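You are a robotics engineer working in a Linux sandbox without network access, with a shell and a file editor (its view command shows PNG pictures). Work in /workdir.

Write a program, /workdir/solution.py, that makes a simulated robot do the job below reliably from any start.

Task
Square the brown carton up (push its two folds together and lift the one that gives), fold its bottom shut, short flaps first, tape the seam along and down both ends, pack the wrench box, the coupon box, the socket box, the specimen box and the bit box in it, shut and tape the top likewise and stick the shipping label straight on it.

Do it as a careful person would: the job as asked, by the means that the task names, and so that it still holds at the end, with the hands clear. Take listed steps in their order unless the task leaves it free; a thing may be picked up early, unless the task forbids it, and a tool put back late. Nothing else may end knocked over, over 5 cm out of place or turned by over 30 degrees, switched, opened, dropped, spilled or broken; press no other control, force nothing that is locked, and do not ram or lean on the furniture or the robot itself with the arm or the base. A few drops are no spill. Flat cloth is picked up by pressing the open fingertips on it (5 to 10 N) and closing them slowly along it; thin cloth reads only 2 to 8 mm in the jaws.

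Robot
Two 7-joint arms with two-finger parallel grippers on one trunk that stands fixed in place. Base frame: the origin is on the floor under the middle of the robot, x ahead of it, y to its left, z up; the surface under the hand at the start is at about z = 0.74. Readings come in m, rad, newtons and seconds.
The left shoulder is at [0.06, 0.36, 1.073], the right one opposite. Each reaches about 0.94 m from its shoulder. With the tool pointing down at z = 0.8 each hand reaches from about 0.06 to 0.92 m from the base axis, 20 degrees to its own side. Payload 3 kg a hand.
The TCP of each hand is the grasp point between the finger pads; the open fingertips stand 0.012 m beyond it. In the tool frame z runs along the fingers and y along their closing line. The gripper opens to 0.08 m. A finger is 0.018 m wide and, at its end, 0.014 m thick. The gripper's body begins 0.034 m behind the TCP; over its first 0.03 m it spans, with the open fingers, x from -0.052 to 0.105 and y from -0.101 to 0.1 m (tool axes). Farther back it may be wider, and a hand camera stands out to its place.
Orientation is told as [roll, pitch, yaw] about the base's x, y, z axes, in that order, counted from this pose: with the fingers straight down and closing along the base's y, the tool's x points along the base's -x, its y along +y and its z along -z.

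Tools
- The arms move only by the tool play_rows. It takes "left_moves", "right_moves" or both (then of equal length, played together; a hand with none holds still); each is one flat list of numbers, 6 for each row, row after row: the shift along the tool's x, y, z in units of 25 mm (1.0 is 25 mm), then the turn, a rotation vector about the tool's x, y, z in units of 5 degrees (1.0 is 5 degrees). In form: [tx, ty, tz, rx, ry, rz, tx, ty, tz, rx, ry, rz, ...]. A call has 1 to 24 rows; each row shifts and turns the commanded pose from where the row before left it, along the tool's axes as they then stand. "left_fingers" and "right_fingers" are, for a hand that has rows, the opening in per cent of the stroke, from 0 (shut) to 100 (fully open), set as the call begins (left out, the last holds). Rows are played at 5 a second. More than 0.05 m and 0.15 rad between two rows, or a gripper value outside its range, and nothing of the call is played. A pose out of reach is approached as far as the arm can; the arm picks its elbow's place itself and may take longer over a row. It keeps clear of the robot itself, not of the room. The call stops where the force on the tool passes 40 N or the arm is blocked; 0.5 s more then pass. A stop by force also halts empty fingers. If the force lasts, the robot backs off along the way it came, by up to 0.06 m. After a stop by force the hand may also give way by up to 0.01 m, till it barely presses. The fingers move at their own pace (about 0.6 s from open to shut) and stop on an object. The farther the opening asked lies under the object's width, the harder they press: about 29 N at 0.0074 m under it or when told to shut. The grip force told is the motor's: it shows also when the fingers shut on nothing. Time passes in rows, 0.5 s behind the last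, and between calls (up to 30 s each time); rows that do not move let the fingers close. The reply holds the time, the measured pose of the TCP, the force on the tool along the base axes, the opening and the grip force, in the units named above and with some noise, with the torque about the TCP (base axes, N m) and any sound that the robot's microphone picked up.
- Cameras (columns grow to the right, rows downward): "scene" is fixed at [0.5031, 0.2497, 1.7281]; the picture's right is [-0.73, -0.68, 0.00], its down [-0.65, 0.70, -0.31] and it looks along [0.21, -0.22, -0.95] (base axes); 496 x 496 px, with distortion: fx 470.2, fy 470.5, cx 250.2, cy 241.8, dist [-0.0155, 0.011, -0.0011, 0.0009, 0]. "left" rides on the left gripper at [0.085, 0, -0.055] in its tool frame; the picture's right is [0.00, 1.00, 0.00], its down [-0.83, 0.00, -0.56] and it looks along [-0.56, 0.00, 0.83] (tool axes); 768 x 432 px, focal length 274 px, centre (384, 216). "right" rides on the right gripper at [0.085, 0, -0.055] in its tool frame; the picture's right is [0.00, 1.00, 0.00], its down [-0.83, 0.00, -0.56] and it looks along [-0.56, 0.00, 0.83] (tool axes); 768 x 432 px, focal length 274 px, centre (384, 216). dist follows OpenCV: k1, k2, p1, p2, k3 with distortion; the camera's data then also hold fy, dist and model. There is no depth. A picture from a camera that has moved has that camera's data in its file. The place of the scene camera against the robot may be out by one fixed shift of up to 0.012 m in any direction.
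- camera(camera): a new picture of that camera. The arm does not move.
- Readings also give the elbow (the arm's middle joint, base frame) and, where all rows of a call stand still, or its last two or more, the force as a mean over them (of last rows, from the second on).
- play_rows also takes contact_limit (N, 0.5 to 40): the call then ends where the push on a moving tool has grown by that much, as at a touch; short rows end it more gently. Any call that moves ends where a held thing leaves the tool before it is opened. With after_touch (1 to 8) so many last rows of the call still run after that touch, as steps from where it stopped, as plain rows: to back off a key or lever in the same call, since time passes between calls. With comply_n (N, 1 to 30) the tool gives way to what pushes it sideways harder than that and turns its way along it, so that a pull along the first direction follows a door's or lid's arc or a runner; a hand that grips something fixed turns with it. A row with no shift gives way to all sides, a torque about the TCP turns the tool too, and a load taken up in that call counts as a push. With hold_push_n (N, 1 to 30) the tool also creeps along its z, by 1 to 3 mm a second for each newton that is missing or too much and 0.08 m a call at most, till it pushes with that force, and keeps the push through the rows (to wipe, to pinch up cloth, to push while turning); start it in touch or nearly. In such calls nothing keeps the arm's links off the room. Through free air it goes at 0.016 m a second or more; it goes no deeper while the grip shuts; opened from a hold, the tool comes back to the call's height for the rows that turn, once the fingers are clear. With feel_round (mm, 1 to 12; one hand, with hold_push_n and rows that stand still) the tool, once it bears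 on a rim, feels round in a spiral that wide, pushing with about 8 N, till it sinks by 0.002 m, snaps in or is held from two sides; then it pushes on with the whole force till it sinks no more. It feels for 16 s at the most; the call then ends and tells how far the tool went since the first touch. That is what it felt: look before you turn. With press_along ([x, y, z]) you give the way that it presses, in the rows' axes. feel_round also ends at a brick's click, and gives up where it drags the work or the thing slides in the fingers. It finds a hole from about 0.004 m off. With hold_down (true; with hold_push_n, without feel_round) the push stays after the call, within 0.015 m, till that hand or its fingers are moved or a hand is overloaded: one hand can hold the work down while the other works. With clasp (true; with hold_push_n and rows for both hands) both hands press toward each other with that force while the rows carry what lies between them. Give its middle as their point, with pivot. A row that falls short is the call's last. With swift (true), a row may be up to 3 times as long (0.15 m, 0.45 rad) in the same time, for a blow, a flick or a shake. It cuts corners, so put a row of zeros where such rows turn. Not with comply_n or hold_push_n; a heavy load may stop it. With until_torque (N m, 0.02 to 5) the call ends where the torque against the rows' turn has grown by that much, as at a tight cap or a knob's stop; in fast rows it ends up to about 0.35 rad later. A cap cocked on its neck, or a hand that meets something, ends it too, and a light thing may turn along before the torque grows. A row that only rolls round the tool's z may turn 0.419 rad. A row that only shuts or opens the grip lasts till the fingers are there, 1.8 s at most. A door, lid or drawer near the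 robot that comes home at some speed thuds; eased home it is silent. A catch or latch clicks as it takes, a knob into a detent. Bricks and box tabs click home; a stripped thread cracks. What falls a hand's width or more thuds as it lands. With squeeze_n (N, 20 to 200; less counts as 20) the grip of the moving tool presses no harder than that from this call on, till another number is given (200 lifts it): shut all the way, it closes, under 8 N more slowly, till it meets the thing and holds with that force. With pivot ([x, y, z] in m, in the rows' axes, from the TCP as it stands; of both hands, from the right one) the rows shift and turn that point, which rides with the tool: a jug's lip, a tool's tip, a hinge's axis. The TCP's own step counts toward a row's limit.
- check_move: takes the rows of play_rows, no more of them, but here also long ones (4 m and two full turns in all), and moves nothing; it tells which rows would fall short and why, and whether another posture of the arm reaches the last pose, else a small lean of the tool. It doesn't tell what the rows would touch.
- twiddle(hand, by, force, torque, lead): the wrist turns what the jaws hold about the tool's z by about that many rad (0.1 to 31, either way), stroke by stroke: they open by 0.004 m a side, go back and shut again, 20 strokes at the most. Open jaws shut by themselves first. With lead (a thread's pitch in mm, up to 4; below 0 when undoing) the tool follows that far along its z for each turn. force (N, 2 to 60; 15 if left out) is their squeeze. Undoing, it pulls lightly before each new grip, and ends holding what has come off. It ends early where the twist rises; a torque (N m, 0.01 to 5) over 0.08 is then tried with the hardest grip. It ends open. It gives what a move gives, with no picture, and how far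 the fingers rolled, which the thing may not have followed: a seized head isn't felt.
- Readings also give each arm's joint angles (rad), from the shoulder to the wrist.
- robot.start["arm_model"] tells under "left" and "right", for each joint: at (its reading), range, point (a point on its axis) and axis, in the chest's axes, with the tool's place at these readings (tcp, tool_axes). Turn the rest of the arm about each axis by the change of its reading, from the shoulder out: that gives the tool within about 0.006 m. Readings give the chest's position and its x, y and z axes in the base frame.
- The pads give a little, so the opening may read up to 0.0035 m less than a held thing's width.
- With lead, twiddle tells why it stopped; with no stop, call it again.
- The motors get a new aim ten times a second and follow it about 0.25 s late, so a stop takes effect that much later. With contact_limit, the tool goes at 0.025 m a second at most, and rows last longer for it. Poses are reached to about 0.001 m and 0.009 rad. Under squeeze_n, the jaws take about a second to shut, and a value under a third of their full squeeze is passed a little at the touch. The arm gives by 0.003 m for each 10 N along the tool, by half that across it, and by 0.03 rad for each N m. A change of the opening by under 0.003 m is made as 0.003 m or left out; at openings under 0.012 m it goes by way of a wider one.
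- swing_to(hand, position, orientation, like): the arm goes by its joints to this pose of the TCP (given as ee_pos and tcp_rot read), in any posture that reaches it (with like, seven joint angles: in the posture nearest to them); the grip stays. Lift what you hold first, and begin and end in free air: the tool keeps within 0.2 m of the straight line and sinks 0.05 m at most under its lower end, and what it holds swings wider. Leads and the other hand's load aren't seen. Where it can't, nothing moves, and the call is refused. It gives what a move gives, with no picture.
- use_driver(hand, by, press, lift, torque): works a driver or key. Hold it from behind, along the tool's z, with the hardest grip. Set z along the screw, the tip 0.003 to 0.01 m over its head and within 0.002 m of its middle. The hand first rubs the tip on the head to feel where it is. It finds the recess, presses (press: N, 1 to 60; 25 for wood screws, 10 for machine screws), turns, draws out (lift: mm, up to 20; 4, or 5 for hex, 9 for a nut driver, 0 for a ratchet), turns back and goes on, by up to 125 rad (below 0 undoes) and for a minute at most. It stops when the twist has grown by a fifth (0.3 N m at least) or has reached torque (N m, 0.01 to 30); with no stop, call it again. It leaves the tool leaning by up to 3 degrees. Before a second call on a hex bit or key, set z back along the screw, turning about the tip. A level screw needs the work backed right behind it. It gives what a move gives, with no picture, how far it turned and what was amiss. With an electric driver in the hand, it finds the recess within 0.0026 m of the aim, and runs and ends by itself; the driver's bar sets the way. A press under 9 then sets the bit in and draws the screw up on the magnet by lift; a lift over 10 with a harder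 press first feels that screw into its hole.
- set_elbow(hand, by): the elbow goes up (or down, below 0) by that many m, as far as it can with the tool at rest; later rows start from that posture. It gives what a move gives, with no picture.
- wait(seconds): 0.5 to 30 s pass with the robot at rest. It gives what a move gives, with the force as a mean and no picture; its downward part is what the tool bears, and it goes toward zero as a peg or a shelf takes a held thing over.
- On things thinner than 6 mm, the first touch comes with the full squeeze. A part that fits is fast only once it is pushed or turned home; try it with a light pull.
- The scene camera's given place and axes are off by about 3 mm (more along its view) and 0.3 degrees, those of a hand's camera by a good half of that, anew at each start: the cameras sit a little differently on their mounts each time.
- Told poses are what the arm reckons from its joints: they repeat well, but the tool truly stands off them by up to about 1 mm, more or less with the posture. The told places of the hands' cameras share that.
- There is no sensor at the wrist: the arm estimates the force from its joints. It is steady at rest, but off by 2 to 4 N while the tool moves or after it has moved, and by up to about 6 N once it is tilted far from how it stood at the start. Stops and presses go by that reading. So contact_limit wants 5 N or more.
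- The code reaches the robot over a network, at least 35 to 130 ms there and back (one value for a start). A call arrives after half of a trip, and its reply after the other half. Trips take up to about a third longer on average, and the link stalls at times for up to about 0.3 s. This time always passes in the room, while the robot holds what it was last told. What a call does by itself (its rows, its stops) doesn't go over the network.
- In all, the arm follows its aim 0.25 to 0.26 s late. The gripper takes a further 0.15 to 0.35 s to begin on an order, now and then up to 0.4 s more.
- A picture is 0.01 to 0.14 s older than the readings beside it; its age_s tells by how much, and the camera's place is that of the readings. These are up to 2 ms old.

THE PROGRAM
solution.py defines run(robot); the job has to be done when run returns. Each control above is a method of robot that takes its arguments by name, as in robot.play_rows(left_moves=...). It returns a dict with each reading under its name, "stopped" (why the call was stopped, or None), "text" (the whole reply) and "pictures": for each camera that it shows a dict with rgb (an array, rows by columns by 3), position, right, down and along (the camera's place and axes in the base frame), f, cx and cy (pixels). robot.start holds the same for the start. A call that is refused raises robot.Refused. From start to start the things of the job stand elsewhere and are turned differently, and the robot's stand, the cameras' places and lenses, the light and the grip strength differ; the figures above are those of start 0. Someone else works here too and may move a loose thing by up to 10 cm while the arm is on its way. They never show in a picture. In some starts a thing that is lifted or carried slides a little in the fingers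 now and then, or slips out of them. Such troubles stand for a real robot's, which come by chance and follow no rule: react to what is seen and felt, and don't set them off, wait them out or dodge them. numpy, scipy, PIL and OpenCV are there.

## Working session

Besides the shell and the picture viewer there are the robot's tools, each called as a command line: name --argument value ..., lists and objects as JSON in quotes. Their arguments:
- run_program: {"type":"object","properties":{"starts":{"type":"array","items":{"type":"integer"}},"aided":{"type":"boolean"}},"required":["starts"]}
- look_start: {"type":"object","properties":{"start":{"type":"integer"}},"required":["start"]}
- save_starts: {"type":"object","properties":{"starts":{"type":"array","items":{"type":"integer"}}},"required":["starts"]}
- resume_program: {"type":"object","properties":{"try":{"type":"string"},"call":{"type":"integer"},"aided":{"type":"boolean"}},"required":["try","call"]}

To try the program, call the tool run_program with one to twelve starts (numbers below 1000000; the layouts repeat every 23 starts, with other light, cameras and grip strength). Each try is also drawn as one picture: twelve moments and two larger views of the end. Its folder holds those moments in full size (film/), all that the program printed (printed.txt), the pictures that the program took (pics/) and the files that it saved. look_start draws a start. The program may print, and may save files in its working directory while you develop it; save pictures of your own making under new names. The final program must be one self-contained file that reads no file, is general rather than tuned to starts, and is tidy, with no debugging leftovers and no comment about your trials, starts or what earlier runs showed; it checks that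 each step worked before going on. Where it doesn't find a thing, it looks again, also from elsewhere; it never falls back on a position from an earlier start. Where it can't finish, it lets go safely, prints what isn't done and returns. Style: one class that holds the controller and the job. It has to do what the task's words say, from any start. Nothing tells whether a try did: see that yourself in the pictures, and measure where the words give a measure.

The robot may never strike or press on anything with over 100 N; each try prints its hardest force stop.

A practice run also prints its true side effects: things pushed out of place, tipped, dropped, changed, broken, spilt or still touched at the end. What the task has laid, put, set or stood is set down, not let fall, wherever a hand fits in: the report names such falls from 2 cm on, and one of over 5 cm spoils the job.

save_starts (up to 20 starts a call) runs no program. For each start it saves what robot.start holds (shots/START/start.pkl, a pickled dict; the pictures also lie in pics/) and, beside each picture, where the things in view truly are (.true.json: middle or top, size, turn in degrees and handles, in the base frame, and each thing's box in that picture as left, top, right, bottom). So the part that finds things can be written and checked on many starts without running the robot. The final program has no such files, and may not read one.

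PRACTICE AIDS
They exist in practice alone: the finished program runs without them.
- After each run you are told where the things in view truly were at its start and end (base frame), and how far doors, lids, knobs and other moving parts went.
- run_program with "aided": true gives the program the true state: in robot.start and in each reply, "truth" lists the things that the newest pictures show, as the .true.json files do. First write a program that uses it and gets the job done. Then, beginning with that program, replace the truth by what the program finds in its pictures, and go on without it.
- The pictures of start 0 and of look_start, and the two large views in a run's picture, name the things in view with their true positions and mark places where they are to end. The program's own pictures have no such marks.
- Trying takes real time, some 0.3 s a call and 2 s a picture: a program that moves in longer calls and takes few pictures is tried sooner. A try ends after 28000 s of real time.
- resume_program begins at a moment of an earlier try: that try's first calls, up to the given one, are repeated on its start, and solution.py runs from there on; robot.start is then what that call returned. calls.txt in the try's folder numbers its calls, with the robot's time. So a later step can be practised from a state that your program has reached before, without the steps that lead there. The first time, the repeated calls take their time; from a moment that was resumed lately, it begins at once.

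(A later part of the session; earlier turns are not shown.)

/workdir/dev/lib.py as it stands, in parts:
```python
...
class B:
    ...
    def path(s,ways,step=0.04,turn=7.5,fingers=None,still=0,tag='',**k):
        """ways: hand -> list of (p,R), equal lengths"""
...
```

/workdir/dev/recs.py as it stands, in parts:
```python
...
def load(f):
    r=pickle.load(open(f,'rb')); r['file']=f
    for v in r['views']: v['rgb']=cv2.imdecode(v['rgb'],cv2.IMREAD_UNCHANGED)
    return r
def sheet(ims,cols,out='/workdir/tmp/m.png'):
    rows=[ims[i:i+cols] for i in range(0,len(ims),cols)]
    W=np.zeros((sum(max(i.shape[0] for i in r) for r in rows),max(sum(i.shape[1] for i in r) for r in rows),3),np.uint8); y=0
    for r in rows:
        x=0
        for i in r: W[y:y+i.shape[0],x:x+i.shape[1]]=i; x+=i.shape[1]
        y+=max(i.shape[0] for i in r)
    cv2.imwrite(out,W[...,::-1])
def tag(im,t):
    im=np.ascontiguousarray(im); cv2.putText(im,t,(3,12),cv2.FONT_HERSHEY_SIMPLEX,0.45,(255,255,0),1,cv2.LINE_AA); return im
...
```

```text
truly, at the start (base frame, m): brown carton middle [0.72, -0.015, 0.742], turned -112.0 degrees; wrench box middle [0.793, 0.303, 0.751], turned 28.0 degrees; brown carton inside top [0.681, 0.001, 0.818], turned -112.0 degrees; coupon box middle [0.709, 0.163, 0.752], turned -81.0 degrees; socket box middle [0.633, 0.235, 0.756], turned -97.0 degrees; specimen box middle [0.781, 0.18, 0.755], turned -72.0 degrees; bit box middle [0.885, 0.118, 0.754], turned -72.0 degrees; shipping label middle [0.939, -0.333, 0.815], turned -94.0 degrees; brown carton right bottom flap middle [0.575, -0.151, 0.744], turned to -0.0 degrees (shut 90.0, open 0.0); brown carton back bottom flap middle [0.583, -0.122, 0.751], turned to 0.0 degrees (shut 90.0, open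 0.0); brown carton back wall middle [0.663, -0.154, 0.751], turned to 178.0 degrees (shut 90.0, open 0.0); brown carton back top flap middle [0.743, -0.186, 0.751], turned to 0.0 degrees (shut 90.0, open 0.0); brown carton left bottom flap middle [0.654, 0.044, 0.748], turned to 0.0 degrees (shut 90.0, open 0.0); brown carton front bottom flap middle [0.64, 0.017, 0.742], turned to 0.0 degrees (shut 90.0, open 0.0); brown carton left wall middle [0.731, 0.013, 0.748], turned to 2.0 degrees (shut 90.0, open 0.0)
truly, at the end (base frame, m): brown carton middle [0.662, 0.011, 0.79], turned 5.0 degrees; shipping label middle [0.666, -0.023, 0.84], turned -85.0 degrees; brown carton back top flap middle [0.678, -0.104, 0.838], turned to 89.7 degrees (shut 90.0, open 0.0); brown carton front top flap middle [0.665, -0.027, 0.838], turned to 90.0 degrees (shut 90.0, open 0.0); brown carton back wall middle [0.681, -0.142, 0.79], turned to 92.6 degrees (shut 90.0, open 0.0); brown carton left top flap middle [0.603, -0.069, 0.834], turned to 89.7 degrees (shut 90.0, open 0.0); brown carton right top flap middle [0.74, -0.061, 0.834], turned to 89.7 degrees (shut 90.0, open 0.0); brown carton left wall middle [0.565, -0.074, 0.79], turned to 87.4 degrees (shut 90.0, open 0.0); brown carton right wall middle [0.778, -0.057, 0.79], turned to 87.4 degrees (shut 90.0, open 0.0); red tape gun middle [0.764, -0.502, 0.769], turned 18.0 degrees; label feeder middle [0.972, -0.335, 0.777], turned -94.0 degrees; leaflet middle [1.051, 0.007, 0.873], turned -87.0 degrees
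truly, parts that move: brown carton right bottom flap turns from 90 (shut) to 0 (open) degrees: -0 at the start, -0 to 154.3 on the way, 89.7 at the end; brown carton back bottom flap turns from 90 (shut) to 0 (open) degrees: 0 at the start, -2.2 to 90.4 on the way, 90 at the end; brown carton back wall turns from 90 (shut) to 0 (open) degrees: 178 at the start, 45 to 178 on the way, 92.6 at the end; brown carton back top flap turns from 90 (shut) to 0 (open) degrees: 0 at the start, -144.1 to 90 on the way, 89.7 at the end; brown carton left bottom flap turns from 90 (shut) to 0 (open) degrees: 0 at the start, 0 to 152.1 on the way, 89.7 at the end; brown carton front bottom flap turns from 90 (shut) to 0 (open) degrees: 0 at the start, 0 to 90.4 on the way, 90 at the end; brown carton left wall turns from 90 (shut) to 0 (open) degrees: 2 at the start, 2 to 91.3 on the way, 87.4 at the end; brown carton front top flap turns from 90 (shut) to 0 (open) degrees: 0 at the start, -141 to 90 on the way, 90 at the end
The job is done.

start 168: the program ran to its end; ended at 749 s after 335 calls; force stops 0; side effects: none; picture: runs/114_start168/film.png
truly, at the start (base frame, m): brown carton middle [0.69, -0.053, 0.742], turned -65.0 degrees; wrench box middle [0.796, 0.321, 0.751], turned -22.0 degrees; brown carton inside top [0.652, -0.071, 0.818], turned -65.0 degrees; coupon box middle [0.721, 0.204, 0.752], turned -77.0 degrees; socket box middle [0.613, 0.258, 0.756], turned -108.0 degrees; specimen box middle [0.795, 0.171, 0.755], turned -85.0 degrees; bit box middle [0.901, 0.129, 0.754], turned -84.0 degrees; shipping label middle [0.872, -0.319, 0.815], turned -102.0 degrees; brown carton back bottom flap middle [0.677, -0.226, 0.751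], turned to 0.0 degrees (shut 90.0, open 0.0); brown carton back wall middle [0.755, -0.189, 0.751], turned to 178.0 degrees (shut 90.0, open 0.0); brown carton front bottom flap middle [0.612, -0.09, 0.742], turned to 0.0 degrees (shut 90.0, open 0.0); brown carton left bottom flap middle [0.603, -0.061, 0.748], turned to 0.0 degrees (shut 90.0, open 0.0); brown carton back top flap middle [0.833, -0.151, 0.751], turned to 0.0 degrees (shut 90.0, open 0.0); label feeder middle [0.904, -0.326, 0.777], turned -102.0 degrees; brown carton left wall middle [0.677, -0.026, 0.748], turned to 2.0 degrees (shut 90.0, open 0.0); red tape gun middle [0.836, -0.507, 0.769], turned 9.0 degrees
truly, at the end (base frame, m): brown carton middle [0.664, 0.011, 0.79], turned 2.0 degrees; shipping label middle [0.663, -0.03, 0.84], turned -88.0 degrees; brown carton front top flap middle [0.665, -0.027, 0.838], turned to 90.0 degrees (shut 90.0, open 0.0); brown carton back top flap middle [0.67, -0.104, 0.838], turned to 89.8 degrees (shut 90.0, open 0.0); brown carton back wall middle [0.671, -0.142, 0.79], turned to 91.2 degrees (shut 90.0, open 0.0); brown carton left top flap middle [0.599, -0.067, 0.834], turned to 89.7 degrees (shut 90.0, open 0.0); brown carton right top flap middle [0.736, -0.064, 0.834], turned to 89.7 degrees (shut 90.0, open 0.0); brown carton left wall middle [0.561, -0.069, 0.79], turned to 88.8 degrees (shut 90.0, open 0.0); brown carton right wall middle [0.774, -0.063, 0.79], turned to 88.8 degrees (shut 90.0, open 0.0); label feeder middle [0.904, -0.326, 0.777], turned -102.0 degrees; red tape gun middle [0.842, -0.502, 0.769], turned 8.0 degrees; leaflet middle [1.076, 0.034, 0.873], turned -96.0 degrees
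truly, parts that move: brown carton back bottom flap turns from 90 (shut) to 0 (open) degrees: 0 at the start, -2.2 to 90.4 on the way, 90 at the end; brown carton back wall turns from 90 (shut) to 0 (open) degrees: 178 at the start, 45 to 178 on the way, 91.2 at the end; brown carton front bottom flap turns from 90 (shut) to 0 (open) degrees: 0 at the start, 0 to 90.4 on the way, 90 at the end; brown carton left bottom flap turns from 90 (shut) to 0 (open) degrees: 0 at the start, 0 to 152.4 on the way, 89.7 at the end; brown carton back top flap turns from 90 (shut) to 0 (open) degrees: 0 at the start, -141.1 to 90 on the way, 89.8 at the end; brown carton left wall turns from 90 (shut) to 0 (open) degrees: 2 at the start, 2 to 91.2 on the way, 88.8 at the end; brown carton left top flap turns from 90 (shut) to 0 (open) degrees: 0 at the start, 0 to 114.3 on the way, 89.7 at the end; brown carton front top flap turns from 90 (shut) to 0 (open) degrees: 0 at the start, -143.9 to 90 on the way, 90 at the end
The job is done.

start 169: the program ran to its end; ended at 767 s after 348 calls; force stops 0; side effects: none; picture: runs/114_start169/film.png
truly, at the start (base frame, m): brown carton middle [0.752, -0.014, 0.742], turned -92.0 degrees; wrench box middle [0.783, 0.326, 0.751], turned 4.0 degrees; brown carton inside top [0.71, -0.013, 0.818], turned -92.0 degrees; coupon box middle [0.72, 0.206, 0.752], turned -85.0 degrees; socket box middle [0.625, 0.268, 0.756], turned -79.0 degrees; specimen box middle [0.816, 0.222, 0.755], turned -81.0 degrees; bit box middle [0.883, 0.13, 0.754], turned -111.0 degrees; shipping label middle [0.843, -0.338, 0.815], turned -85.0 degrees; brown carton back bottom flap middle [0.66, -0.161, 0.751], turned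 to 0.0 degrees (shut 90.0, open 0.0); brown carton right bottom flap middle [0.663, -0.191, 0.744], turned to -0.0 degrees (shut 90.0, open 0.0); brown carton back wall middle [0.746, -0.164, 0.751], turned to 178.0 degrees (shut 90.0, open 0.0); brown carton front bottom flap middle [0.666, -0.011, 0.742], turned to 0.0 degrees (shut 90.0, open 0.0); brown carton left bottom flap middle [0.671, 0.019, 0.748], turned to 0.0 degrees (shut 90.0, open 0.0); brown carton left wall middle [0.753, 0.016, 0.748], turned to 2.0 degrees (shut 90.0, open 0.0); brown carton back top flap middle [0.833, -0.167, 0.751], turned to 0.0 degrees (shut 90.0, open 0.0); brown carton front top flap middle [0.838, -0.018, 0.742], turned to 0.0 degrees (shut 90.0, open 0.0)
truly, at the end (base frame, m): brown carton middle [0.667, 0.011, 0.79], turned 2.0 degrees; shipping label middle [0.665, -0.028, 0.84], turned -88.0 degrees; brown carton front top flap middle [0.668, -0.028, 0.838], turned to 89.8 degrees (shut 90.0, open 0.0); brown carton back top flap middle [0.675, -0.105, 0.838], turned to 89.5 degrees (shut 90.0, open 0.0); brown carton back wall middle [0.676, -0.143, 0.79], turned to 91.8 degrees (shut 90.0, open 0.0); brown carton left top flap middle [0.603, -0.067, 0.834], turned to 89.7 degrees (shut 90.0, open 0.0); brown carton right top flap middle [0.74, -0.065, 0.834], turned to 89.7 degrees (shut 90.0, open 0.0); brown carton left wall middle [0.565, -0.069, 0.79], turned to 88.2 degrees (shut 90.0, open 0.0); brown carton right wall middle [0.779, -0.063, 0.79], turned to 88.2 degrees (shut 90.0, open 0.0); label feeder middle [0.876, -0.335, 0.777], turned -85.0 degrees; red tape gun middle [0.754, -0.519, 0.769], turned 4.0 degrees
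truly, parts that move: brown carton back bottom flap turns from 90 (shut) to 0 (open) degrees: 0 at the start, -2.2 to 90.4 on the way, 90 at the end; brown carton right bottom flap turns from 90 (shut) to 0 (open) degrees: -0 at the start, -0 to 153.6 on the way, 89.7 at the end; brown carton back wall turns from 90 (shut) to 0 (open) degrees: 178 at the start, 45 to 178 on the way, 91.8 at the end; brown carton front bottom flap turns from 90 (shut) to 0 (open) degrees: 0 at the start, 0 to 90.4 on the way, 90 at the end; brown carton left bottom flap turns from 90 (shut) to 0 (open) degrees: 0 at the start, 0 to 151.4 on the way, 89.7 at the end; brown carton left wall turns from 90 (shut) to 0 (open) degrees: 2 at the start, 2 to 93.6 on the way, 88.2 at the end; brown carton back top flap turns from 90 (shut) to 0 (open) degrees: 0 at the start, -142.9 to 89.7 on the way, 89.5 at the end; brown carton front top flap turns from 90 (shut) to 0 (open) degrees: 0 at the start, -141.8 to 89.8 on the way, 89.8 at the end
Trouble in pack_box: the fingers missed the specimen box
The job is done.

start 170: the program ran to its end; ended at 737 s after 335 calls; force stops 0; side effects: none; picture: runs/114_start170/film.png
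truly, at the start (base frame, m): brown carton middle [0.72, -0.01, 0.742], turned -90.0 degrees; wrench box middle [0.755, 0.295, 0.751], turned 1.0 degrees; brown carton inside top [0.678, -0.01, 0.818], turned -90.0 degrees; coupon box middle [0.71, 0.195, 0.752], turned -92.0 degrees; socket box middle [0.625, 0.195, 0.756], turned -87.0 degrees; specimen box middle [0.79, 0.195, 0.755], turned -86.0 degrees; bit box middle [0.87, 0.195, 0.754], turned -93.0 degrees; shipping label middle [0.893, -0.345, 0.815], turned -90.0 degrees; brown carton back bottom flap middle [0.634, -0.16, 0.751], turned to 0.0 degrees (shut 90.0, open 0.0); brown carton back wall middle [0.72, -0.16, 0.751], turned to 178.0 degrees (shut 90.0, open 0.0); brown carton front bottom flap middle [0.634, -0.01, 0.742], turned to 0.0 degrees (shut 90.0, open 0.0); brown carton left bottom flap middle [0.638, 0.02, 0.748], turned to 0.0 degrees (shut 90.0, open 0.0); brown carton left wall middle [0.72, 0.02, 0.748], turned to 2.0 degrees (shut 90.0, open 0.0); brown carton back top flap middle [0.806, -0.16, 0.751], turned to 0.0 degrees (shut 90.0, open 0.0); brown carton front top flap middle [0.806, -0.01, 0.742], turned to 0.0 degrees (shut 90.0, open 0.0); brown carton left top flap middle [0.802, 0.02, 0.748], turned to 0.0 degrees (shut 90.0, open 0.0)
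truly, at the end (base frame, m): brown carton middle [0.668, 0.016, 0.79], turned 0.0 degrees; shipping label middle [0.661, -0.019, 0.84], turned -90.0 degrees; brown carton back top flap middle [0.669, -0.1, 0.838], turned to 89.8 degrees (shut 90.0, open 0.0); brown carton front top flap middle [0.668, -0.023, 0.838], turned to 90.0 degrees (shut 90.0, open 0.0); brown carton back wall middle [0.669, -0.138, 0.79], turned to 90.5 degrees (shut 90.0, open 0.0); brown carton left top flap middle [0.6, -0.061, 0.834], turned to 89.7 degrees (shut 90.0, open 0.0); brown carton right top flap middle [0.737, -0.061, 0.834], turned to 89.7 degrees (shut 90.0, open 0.0); brown carton left wall middle [0.562, -0.062, 0.79], turned to 89.5 degrees (shut 90.0, open 0.0); brown carton right wall middle [0.775, -0.061, 0.79], turned to 89.5 degrees (shut 90.0, open 0.0); red tape gun middle [0.747, -0.475, 0.769], turned 12.0 degrees; label feeder middle [0.925, -0.345, 0.777], turned -90.0 degrees
truly, parts that move: brown carton back bottom flap turns from 90 (shut) to 0 (open) degrees: 0 at the start, -2.2 to 90.4 on the way, 90 at the end; brown carton back wall turns from 90 (shut) to 0 (open) degrees: 178 at the start, 45 to 178 on the way, 90.5 at the end; brown carton front bottom flap turns from 90 (shut) to 0 (open) degrees: 0 at the start, 0 to 90.4 on the way, 90 at the end; brown carton left bottom flap turns from 90 (shut) to 0 (open) degrees: 0 at the start, 0 to 150.3 on the way, 89.7 at the end; brown carton left wall turns from 90 (shut) to 0 (open) degrees: 2 at the start, 2 to 91.3 on the way, 89.5 at the end; brown carton back top flap turns from 90 (shut) to 0 (open) degrees: 0 at the start, -142.7 to 90 on the way, 89.8 at the end; brown carton front top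 flap turns from 90 (shut) to 0 (open) degrees: 0 at the start, -142.9 to 90 on the way, 90 at the end; brown carton left top flap turns from 90 (shut) to 0 (open) degrees: 0 at the start, -0.1 to 108.7 on the way, 89.7 at the end
The job is done.

start 171: the program ran to its end; ended at 719 s after 336 calls; force stops 0; side effects: none; picture: runs/114_start171/film.png
truly, at the start (base frame, m): brown carton middle [0.72, -0.01, 0.742], turned -90.0 degrees; wrench box middle [0.755, 0.295, 0.751], turned 1.0 degrees; brown carton inside top [0.678, -0.01, 0.818], turned -90.0 degrees; coupon box middle [0.71, 0.195, 0.752], turned -92.0 degrees; socket box middle [0.625, 0.195, 0.756], turned -87.0 degrees; specimen box middle [0.79, 0.195, 0.755], turned -86.0 degrees; bit box middle [0.87, 0.195, 0.754], turned -93.0 degrees; shipping label middle [0.893, -0.345, 0.815], turned -90.0 degrees; brown carton back bottom flap middle [0.634, -0.16, 0.751], turned to 0.0 degrees (shut 90.0, open 0.0); brown carton right bottom flap middle [0.638, -0.19, 0.744], turned to -0.0 degrees (shut 90.0, open 0.0); brown carton back wall middle [0.72, -0.16, 0.751], turned to 178.0 degrees (shut 90.0, open 0.0); brown carton front bottom flap middle [0.634, -0.01, 0.742], turned to 0.0 degrees (shut 90.0, open 0.0); brown carton back top flap middle [0.806, -0.16, 0.751], turned to 0.0 degrees (shut 90.0, open 0.0); brown carton left bottom flap middle [0.638, 0.02, 0.748], turned to 0.0 degrees (shut 90.0, open 0.0); brown carton left wall middle [0.72, 0.02, 0.748], turned to 2.0 degrees (shut 90.0, open 0.0); brown carton front top flap middle [0.806, -0.01, 0.742], turned to 0.0 degrees (shut 90.0, open 0.0)
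truly, at the end (base frame, m): brown carton middle [0.663, 0.01, 0.79], turned 3.0 degrees; shipping label middle [0.666, -0.033, 0.84], turned -87.0 degrees; brown carton front top flap middle [0.665, -0.028, 0.838], turned to 90.2 degrees (shut 90.0, open 0.0); brown carton back top flap middle [0.674, -0.105, 0.838], turned to 90.0 degrees (shut 90.0, open 0.0); brown carton back wall middle [0.676, -0.144, 0.79], turned to 91.9 degrees (shut 90.0, open 0.0); brown carton right top flap middle [0.738, -0.064, 0.834], turned to 89.8 degrees (shut 90.0, open 0.0); brown carton left top flap middle [0.601, -0.069, 0.834], turned to 89.8 degrees (shut 90.0, open 0.0); brown carton right wall middle [0.776, -0.061, 0.79], turned to 88.1 degrees (shut 90.0, open 0.0); brown carton left wall middle [0.563, -0.073, 0.79], turned to 88.1 degrees (shut 90.0, open 0.0); red tape gun middle [0.755, -0.478, 0.769], turned 9.0 degrees; label feeder middle [0.926, -0.345, 0.777], turned -90.0 degrees
truly, parts that move: brown carton back bottom flap turns from 90 (shut) to 0 (open) degrees: 0 at the start, -2.2 to 90.5 on the way, 90 at the end; brown carton right bottom flap turns from 90 (shut) to 0 (open) degrees: -0 at the start, -0 to 156.1 on the way, 89.7 at the end; brown carton back wall turns from 90 (shut) to 0 (open) degrees: 178 at the start, 45 to 178 on the way, 91.9 at the end; brown carton front bottom flap turns from 90 (shut) to 0 (open) degrees: 0 at the start, 0 to 90.4 on the way, 90 at the end; brown carton back top flap turns from 90 (shut) to 0 (open) degrees: 0 at the start, -141.9 to 90.3 on the way, 90 at the end; brown carton left bottom flap turns from 90 (shut) to 0 (open) degrees: 0 at the start, 0 to 153.9 on the way, 89.7 at the end; brown carton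 left wall turns from 90 (shut) to 0 (open) degrees: 2 at the start, 2 to 92 on the way, 88.1 at the end; brown carton front top flap turns from 90 (shut) to 0 (open) degrees: 0 at the start, -143.5 to 90.3 on the way, 90.2 at the end
The job is done.

start 172: the program ran to its end; ended at 743 s after 332 calls; force stops 0; side effects: none; picture: runs/114_start172/film.png
truly, at the start (base frame, m): brown carton middle [0.72, -0.01, 0.742], turned -90.0 degrees; wrench box middle [0.755, 0.295, 0.751], turned 1.0 degrees; brown carton inside top [0.678, -0.01, 0.818], turned -90.0 degrees; coupon box middle [0.71, 0.195, 0.752], turned -92.0 degrees; socket box middle [0.625, 0.195, 0.756], turned -87.0 degrees; specimen box middle [0.79, 0.195, 0.755], turned -86.0 degrees; bit box middle [0.87, 0.195, 0.754], turned -93.0 degrees; shipping label middle [0.893, -0.345, 0.815], turned -90.0 degrees; brown carton back bottom flap middle [0.634, -0.16, 0.751], turned to 0.0 degrees (shut 90.0, open 0.0); brown carton right bottom flap middle [0.638, -0.19, 0.744], turned to -0.0 degrees (shut 90.0, open 0.0); brown carton back wall middle [0.72, -0.16, 0.751], turned to 178.0 degrees (shut 90.0, open 0.0); brown carton front bottom flap middle [0.634, -0.01, 0.742], turned to 0.0 degrees (shut 90.0, open 0.0); brown carton back top flap middle [0.806, -0.16, 0.751], turned to 0.0 degrees (shut 90.0, open 0.0); brown carton left bottom flap middle [0.638, 0.02, 0.748], turned to 0.0 degrees (shut 90.0, open 0.0); brown carton left wall middle [0.72, 0.02, 0.748], turned to 2.0 degrees (shut 90.0, open 0.0); red tape gun middle [0.744, -0.476, 0.769], turned 10.0 degrees
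truly, at the end (base frame, m): brown carton middle [0.667, 0.013, 0.79], turned 2.0 degrees; shipping label middle [0.669, -0.026, 0.84], turned -88.0 degrees; brown carton back top flap middle [0.676, -0.102, 0.838], turned to 89.7 degrees (shut 90.0, open 0.0); brown carton front top flap middle [0.668, -0.025, 0.838], turned to 89.9 degrees (shut 90.0, open 0.0); brown carton back wall middle [0.677, -0.141, 0.79], turned to 91.9 degrees (shut 90.0, open 0.0); brown carton left top flap middle [0.603, -0.065, 0.834], turned to 89.7 degrees (shut 90.0, open 0.0); brown carton right top flap middle [0.741, -0.063, 0.834], turned to 89.7 degrees (shut 90.0, open 0.0); brown carton left wall middle [0.565, -0.068, 0.79], turned to 88.1 degrees (shut 90.0, open 0.0); brown carton right wall middle [0.779, -0.06, 0.79], turned to 88.1 degrees (shut 90.0, open 0.0); red tape gun middle [0.746, -0.477, 0.769], turned 11.0 degrees; label feeder middle [0.926, -0.345, 0.777], turned -90.0 degrees
truly, parts that move: brown carton back bottom flap turns from 90 (shut) to 0 (open) degrees: 0 at the start, -2.2 to 90.4 on the way, 90 at the end; brown carton right bottom flap turns from 90 (shut) to 0 (open) degrees: -0 at the start, -0 to 150.8 on the way, 89.7 at the end; brown carton back wall turns from 90 (shut) to 0 (open) degrees: 178 at the start, 45 to 178 on the way, 91.9 at the end; brown carton front bottom flap turns from 90 (shut) to 0 (open) degrees: 0 at the start, 0 to 90.4 on the way, 90 at the end; brown carton back top flap turns from 90 (shut) to 0 (open) degrees: 0 at the start, -143.9 to 90 on the way, 89.7 at the end; brown carton left bottom flap turns from 90 (shut) to 0 (open) degrees: 0 at the start, 0 to 153.6 on the way, 89.7 at the end; brown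 carton left wall turns from 90 (shut) to 0 (open) degrees: 2 at the start, 2 to 92.3 on the way, 88.1 at the end; brown carton left top flap turns from 90 (shut) to 0 (open) degrees: 0 at the start, 0 to 113.6 on the way, 89.7 at the end
The job is done.
```

```bash
cd /workdir && cat tmp/e1.py && ls runs/114_start161 runs/114_start161/film && ls runs/114_start161/pics | grep png | tr '\n' ' '
```

```text
import sys,glob; sys.path.insert(0,'/workdir/dev')
from recs import *
from PIL import Image
ims=[]
for d in sorted(glob.glob(f'runs/{sys.argv[1]}_*')):
    fs=sorted(glob.glob(d+'/pics/*.png'),key=lambda f:int(f.split('/')[-1].split('_')[0]))
    f=[f for f in fs if 'left' in f][-1]
    im=np.array(Image.open(f).convert('RGB'))[::-1,::-1][60:330,214:554]
    ims.append(tag(im,d[5:]))
sheet(ims,4)
runs/114_start161:
calls.txt
film
film.png
pics
printed.txt
solution.py

runs/114_start161/film:
00_0s.png
01_31s.png
02_59s.png
03_97s.png
04_131s.png
05_173s.png
06_221s.png
07_279s.png
08_356s.png
09_491s.png
10_611s.png
11_747s.png
000_left.png 000_right.png 000_scene.png 002_left.png 003_right.png 006_left.png 007_right.png 016_left.png 017_right.png 039_left.png 040_right.png 055_left.png 056_right.png 069_left.png 070_right.png 083_left.png 084_right.png 093_left.png 094_right.png 100_left.png 101_right.png 104_right.png 108_right.png 113_right.png 149_right.png 153_left.png 154_right.png 156_left.png 157_right.png 173_left.png 174_right.png 183_left.png 184_right.png 188_left.png 204_left.png 206_left.png 217_left.png 231_left.png 246_left.png 260_left.png 276_left.png 277_right.png 302_left.png 303_right.png 305_right.png 310_right.png 314_right.png 346_right.png 349_left.png 350_right.png 352_left.png 353_right.png 358_right.png 371_right.png 381_right.png 393_left.png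 394_right.png 395_left.png 396_right.png 
```

View /workdir/runs/114_start163/film.png

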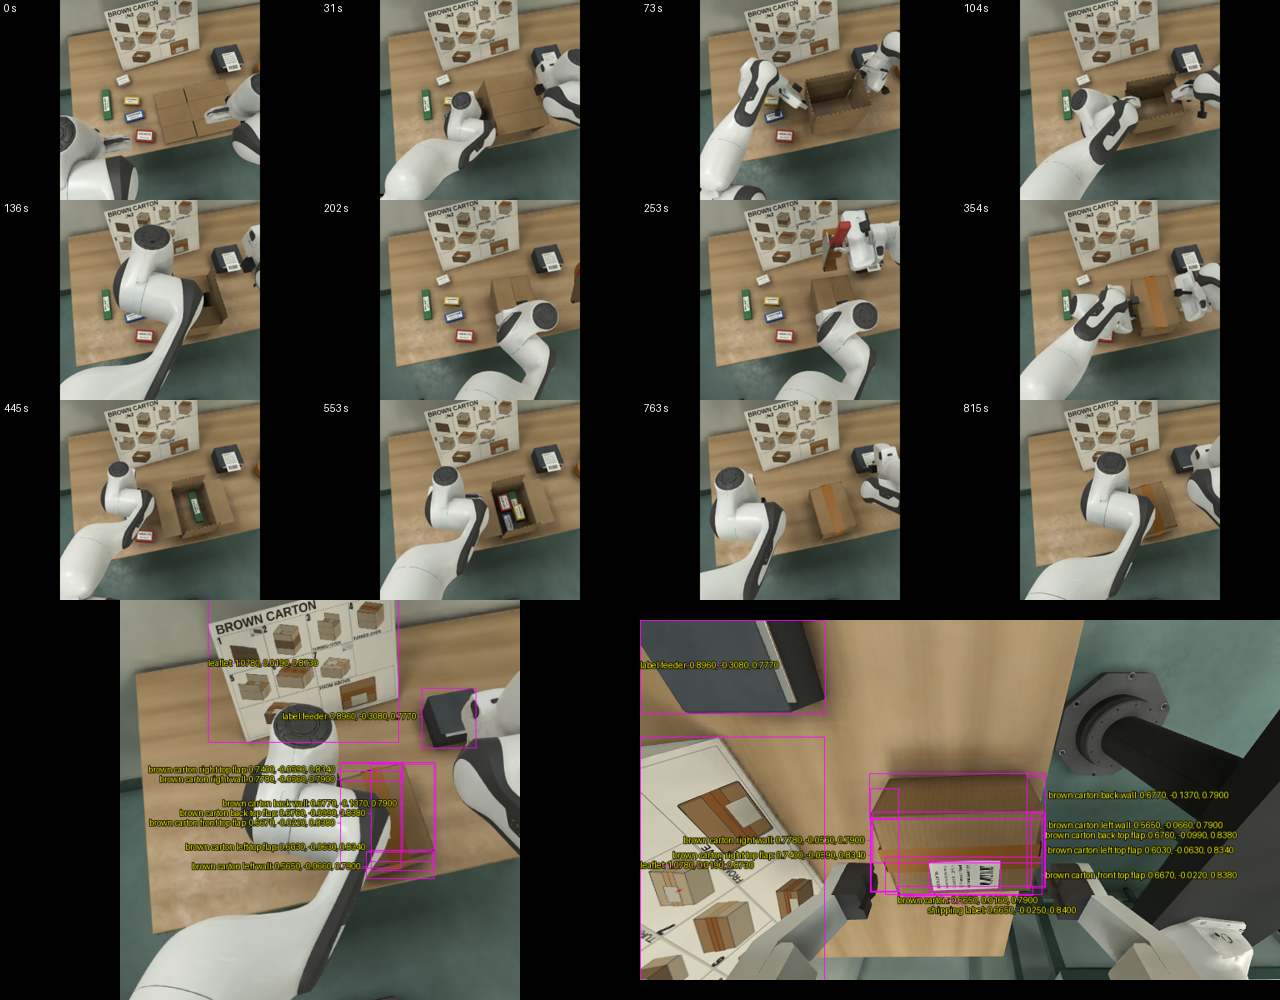

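```bash
cd /workdir && python3 tmp/e1.py 114 && cp tmp/m.png tmp/end_114.png && cat > tmp/e2.py <<'EOF'
import sys,glob,json; sys.path.insert(0,'/workdir/dev')
from recs import *
from PIL import Image
import numpy as np
# end views of the tape check: cameras well off the carton's middle along x
def files(d):
    return sorted(glob.glob(d+'/pics/*.png'),key=lambda f:int(f.split('/')[-1].split('_')[0]))
def cam(f):
    j=json.load(open(f[:-4]+'.json')); return j
which=sys.argv[2]
ims=[]
for d in sorted(glob.glob(f'runs/{sys.argv[1]}_*')):
    fs=[f for f in files(d) if 'scene' not in f]
    pairs=[]
    for a,b in zip(fs,fs[1:]):
        if 'left' in a and 'right' in b:
            pa,pb=cam(a)['position'],cam(b)['position']
            if pa[0]<0.53 and pb[0]>0.8: pairs.append((a,b))
    print(d,[(p[0].split('/')[-1]) for p in pairs])
    if not pairs: continue
    bottom=[p for p in pairs if cam(p[0])['position'][2]>1.03]
    top=[p for p in pairs if cam(p[0])['position'][2]<=1.03]
    p=(bottom if which=='bottom' else top)[-1]
    for f in p:
        im=np.array(Image.open(f).convert('RGB'))[::-1,::-1][50:380,170:600]
        im=np.array(Image.fromarray(im).resize((322,247)))
        ims.append(tag(im,d[14:]+' '+f.split('/')[-1][:-4]))
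sheet(ims,4)
EOF
python3 tmp/e2.py 114 bottom && cp tmp/m.png tmp/bottom_114.png && python3 tmp/e2.py 114 top >/dev/null && cp tmp/m.png tmp/top_114.png
```

```text
runs/114_start161 ['156_left.png', '352_left.png']
runs/114_start162 ['155_left.png', '336_left.png']
runs/114_start163 ['175_left.png', '371_left.png']
runs/114_start164 ['153_left.png', '347_left.png']
runs/114_start165 ['157_left.png', '344_left.png']
runs/114_start166 ['153_left.png', '349_left.png']
runs/114_start167 ['155_left.png', '350_left.png']
runs/114_start168 ['154_left.png', '337_left.png']
runs/114_start169 ['154_left.png', '351_left.png']
runs/114_start170 ['154_left.png', '338_left.png']
runs/114_start171 ['153_left.png', '337_left.png']
runs/114_start172 ['153_left.png', '335_left.png']
```

View /workdir/tmp/end_114.png

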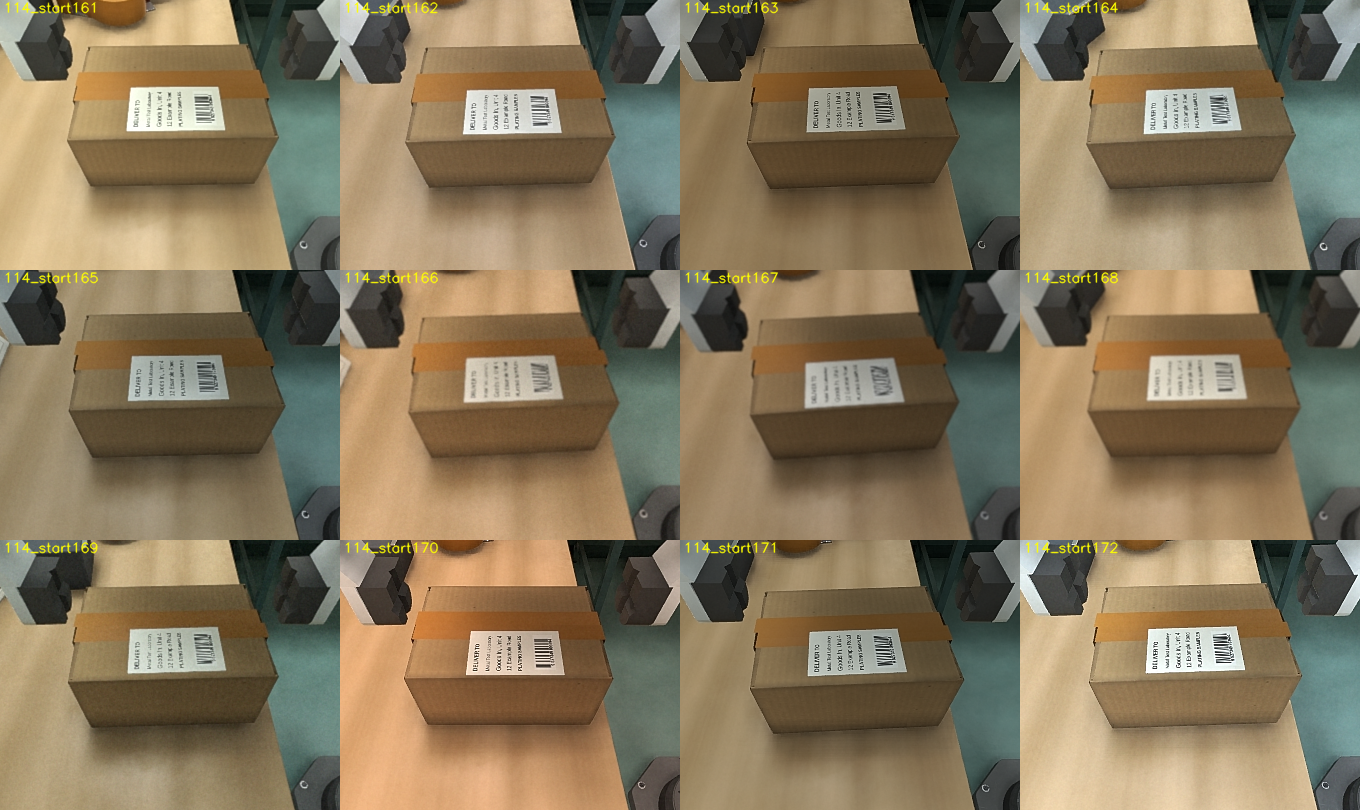

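View /workdir/tmp/bottom_114.png

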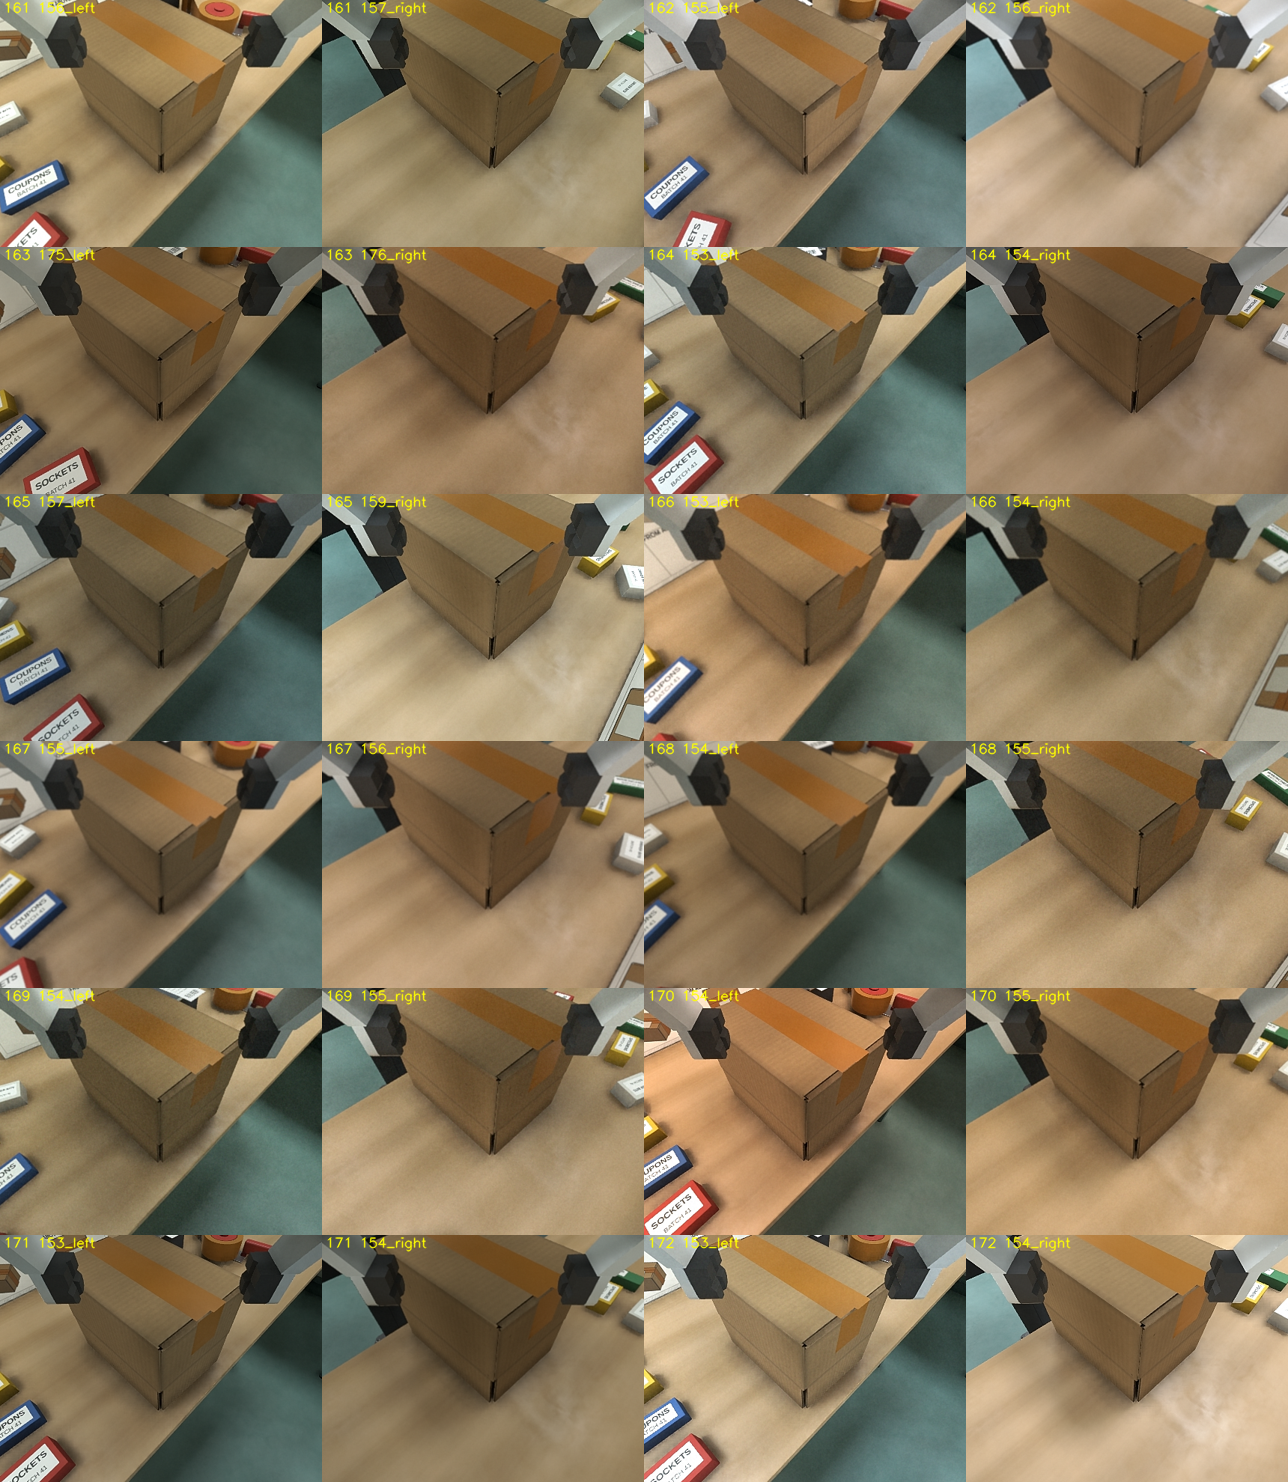

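View /workdir/tmp/top_114.png

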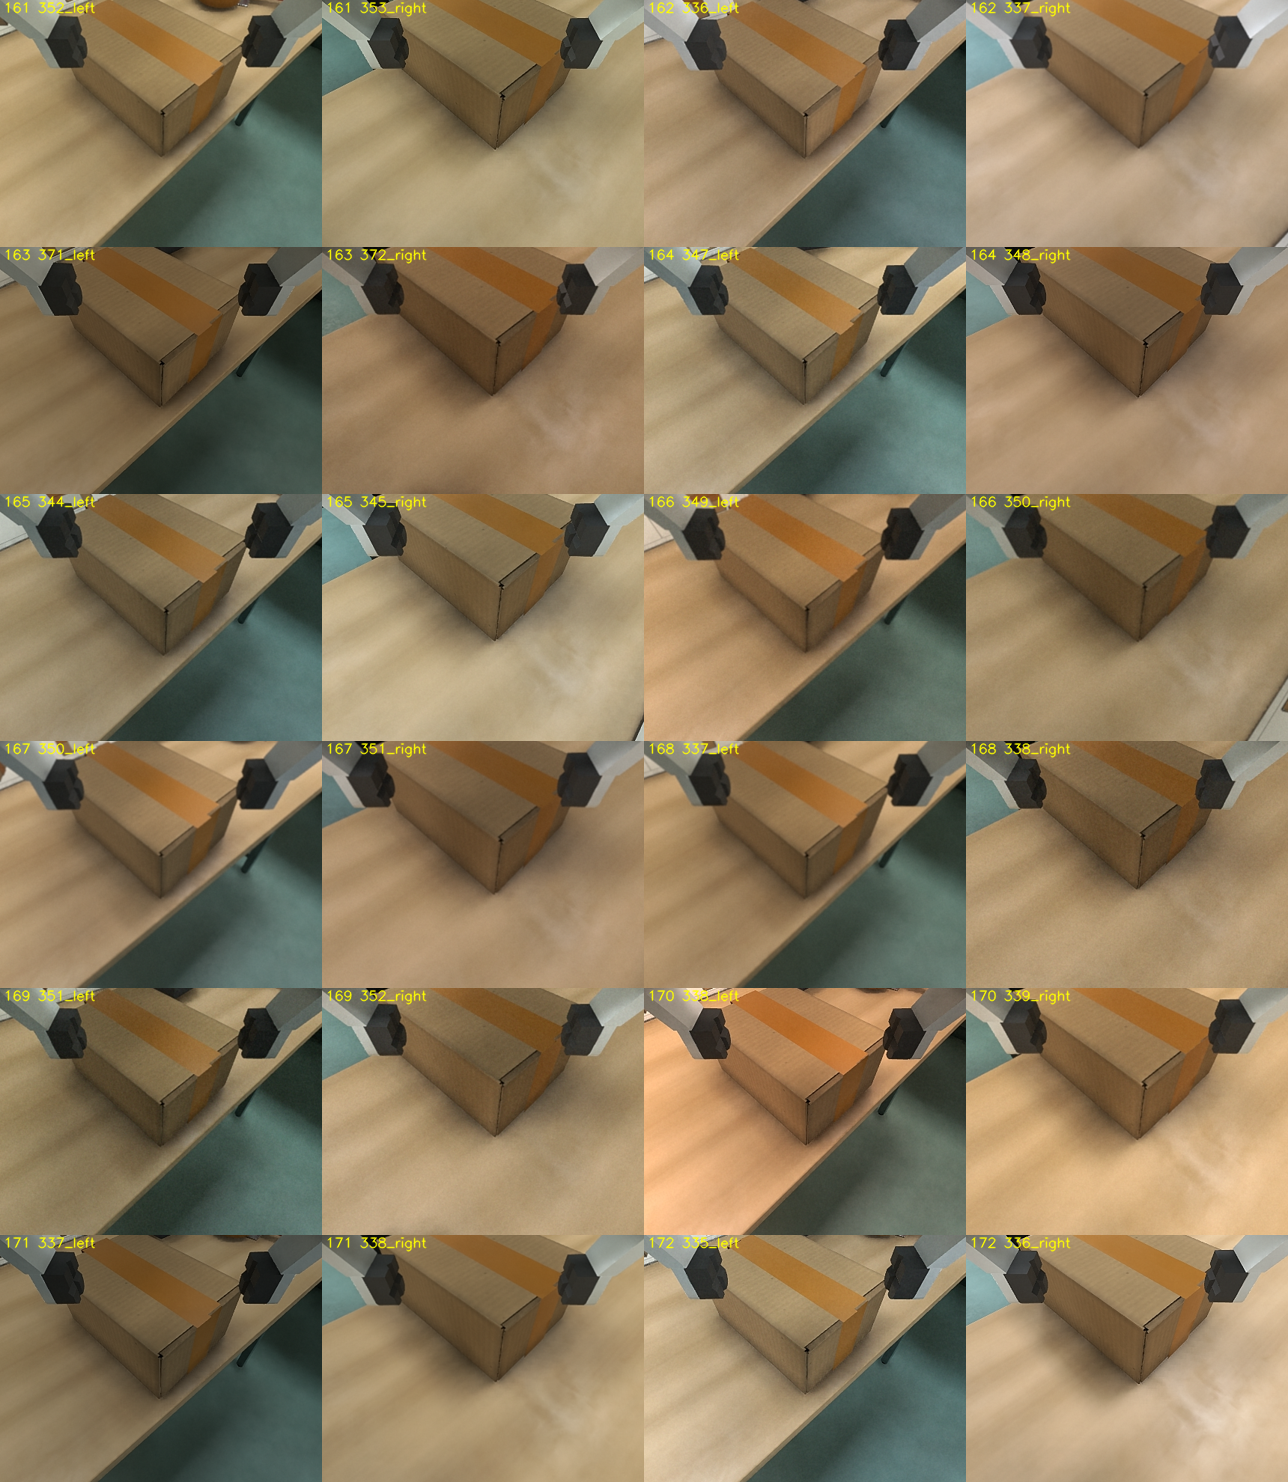

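```bash
cd /workdir && cat > tmp/e3.py <<'EOF'
import sys,glob,json; sys.path.insert(0,'/workdir/dev')
from recs import *
from PIL import Image
import numpy as np
def files(d):
    return sorted(glob.glob(d+'/pics/*.png'),key=lambda f:int(f.split('/')[-1].split('_')[0]))
def cam(f):
    return json.load(open(f[:-4]+'.json'))
ims=[]
for d in sorted(glob.glob(f'runs/{sys.argv[1]}_*')):
    fs=[f for f in files(d) if 'scene' not in f]
    # first left/right pair after the run of left-only pictures
    run=0; p=None
    for a,b in zip(fs,fs[1:]):
        if 'left' in a and 'left' in b: run+=1
        elif run>=4 and 'left' in a and 'right' in b: p=(a,b); break
        else: run=0
    if not p: print(d,'none'); continue
    for f in p:
        im=np.array(Image.open(f).convert('RGB'))[::-1,::-1][70:300,234:534]
        ims.append(tag(im,d[14:]+' '+f.split('/')[-1][:-4]))
sheet(ims,4)
EOF
python3 tmp/e3.py 114 && cp tmp/m.png tmp/pack_114.png; sed -n 205,250p runs/114_start169/calls.txt | cut -c1-200
```

```text
205 460.0 s camera
206 464.6 s play_rows
207 464.7 s camera
208 467.1 s play_rows
209 469.3 s play_rows
210 471.1 s play_rows
211 472.5 s play_rows
212 477.8 s play_rows
213 478.6 s play_rows
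214 479.8 s play_rows
215 481.4 s play_rows
216 483.1 s play_rows
217 484.3 s play_rows
218 486.3 s play_rows
219 489.4 s play_rows
220 492.8 s play_rows
221 492.9 s camera
222 495.1 s play_rows
223 497.3 s play_rows
224 499.2 s play_rows
225 500.6 s play_rows
226 506.0 s play_rows
227 508.2 s play_rows
228 509.4 s play_rows
229 511.1 s play_rows
230 512.9 s play_rows
231 514.1 s play_rows
232 516.0 s play_rows
233 519.2 s play_rows
234 520.6 s play_rows
235 523.3 s play_rows
236 523.4 s camera
237 524.1 s camera
238 527.2 s play_rows
239 528.8 s play_rows
240 530.9 s play_rows
241 535.7 s play_rows
242 546.2 s wait
243 550.1 s play_rows
244 554.9 s play_rows
245 555.8 s play_rows
246 557.0 s play_rows
247 558.5 s play_rows
248 560.1 s play_rows
249 565.5 s play_rows
250 566.4 s play_rows
```

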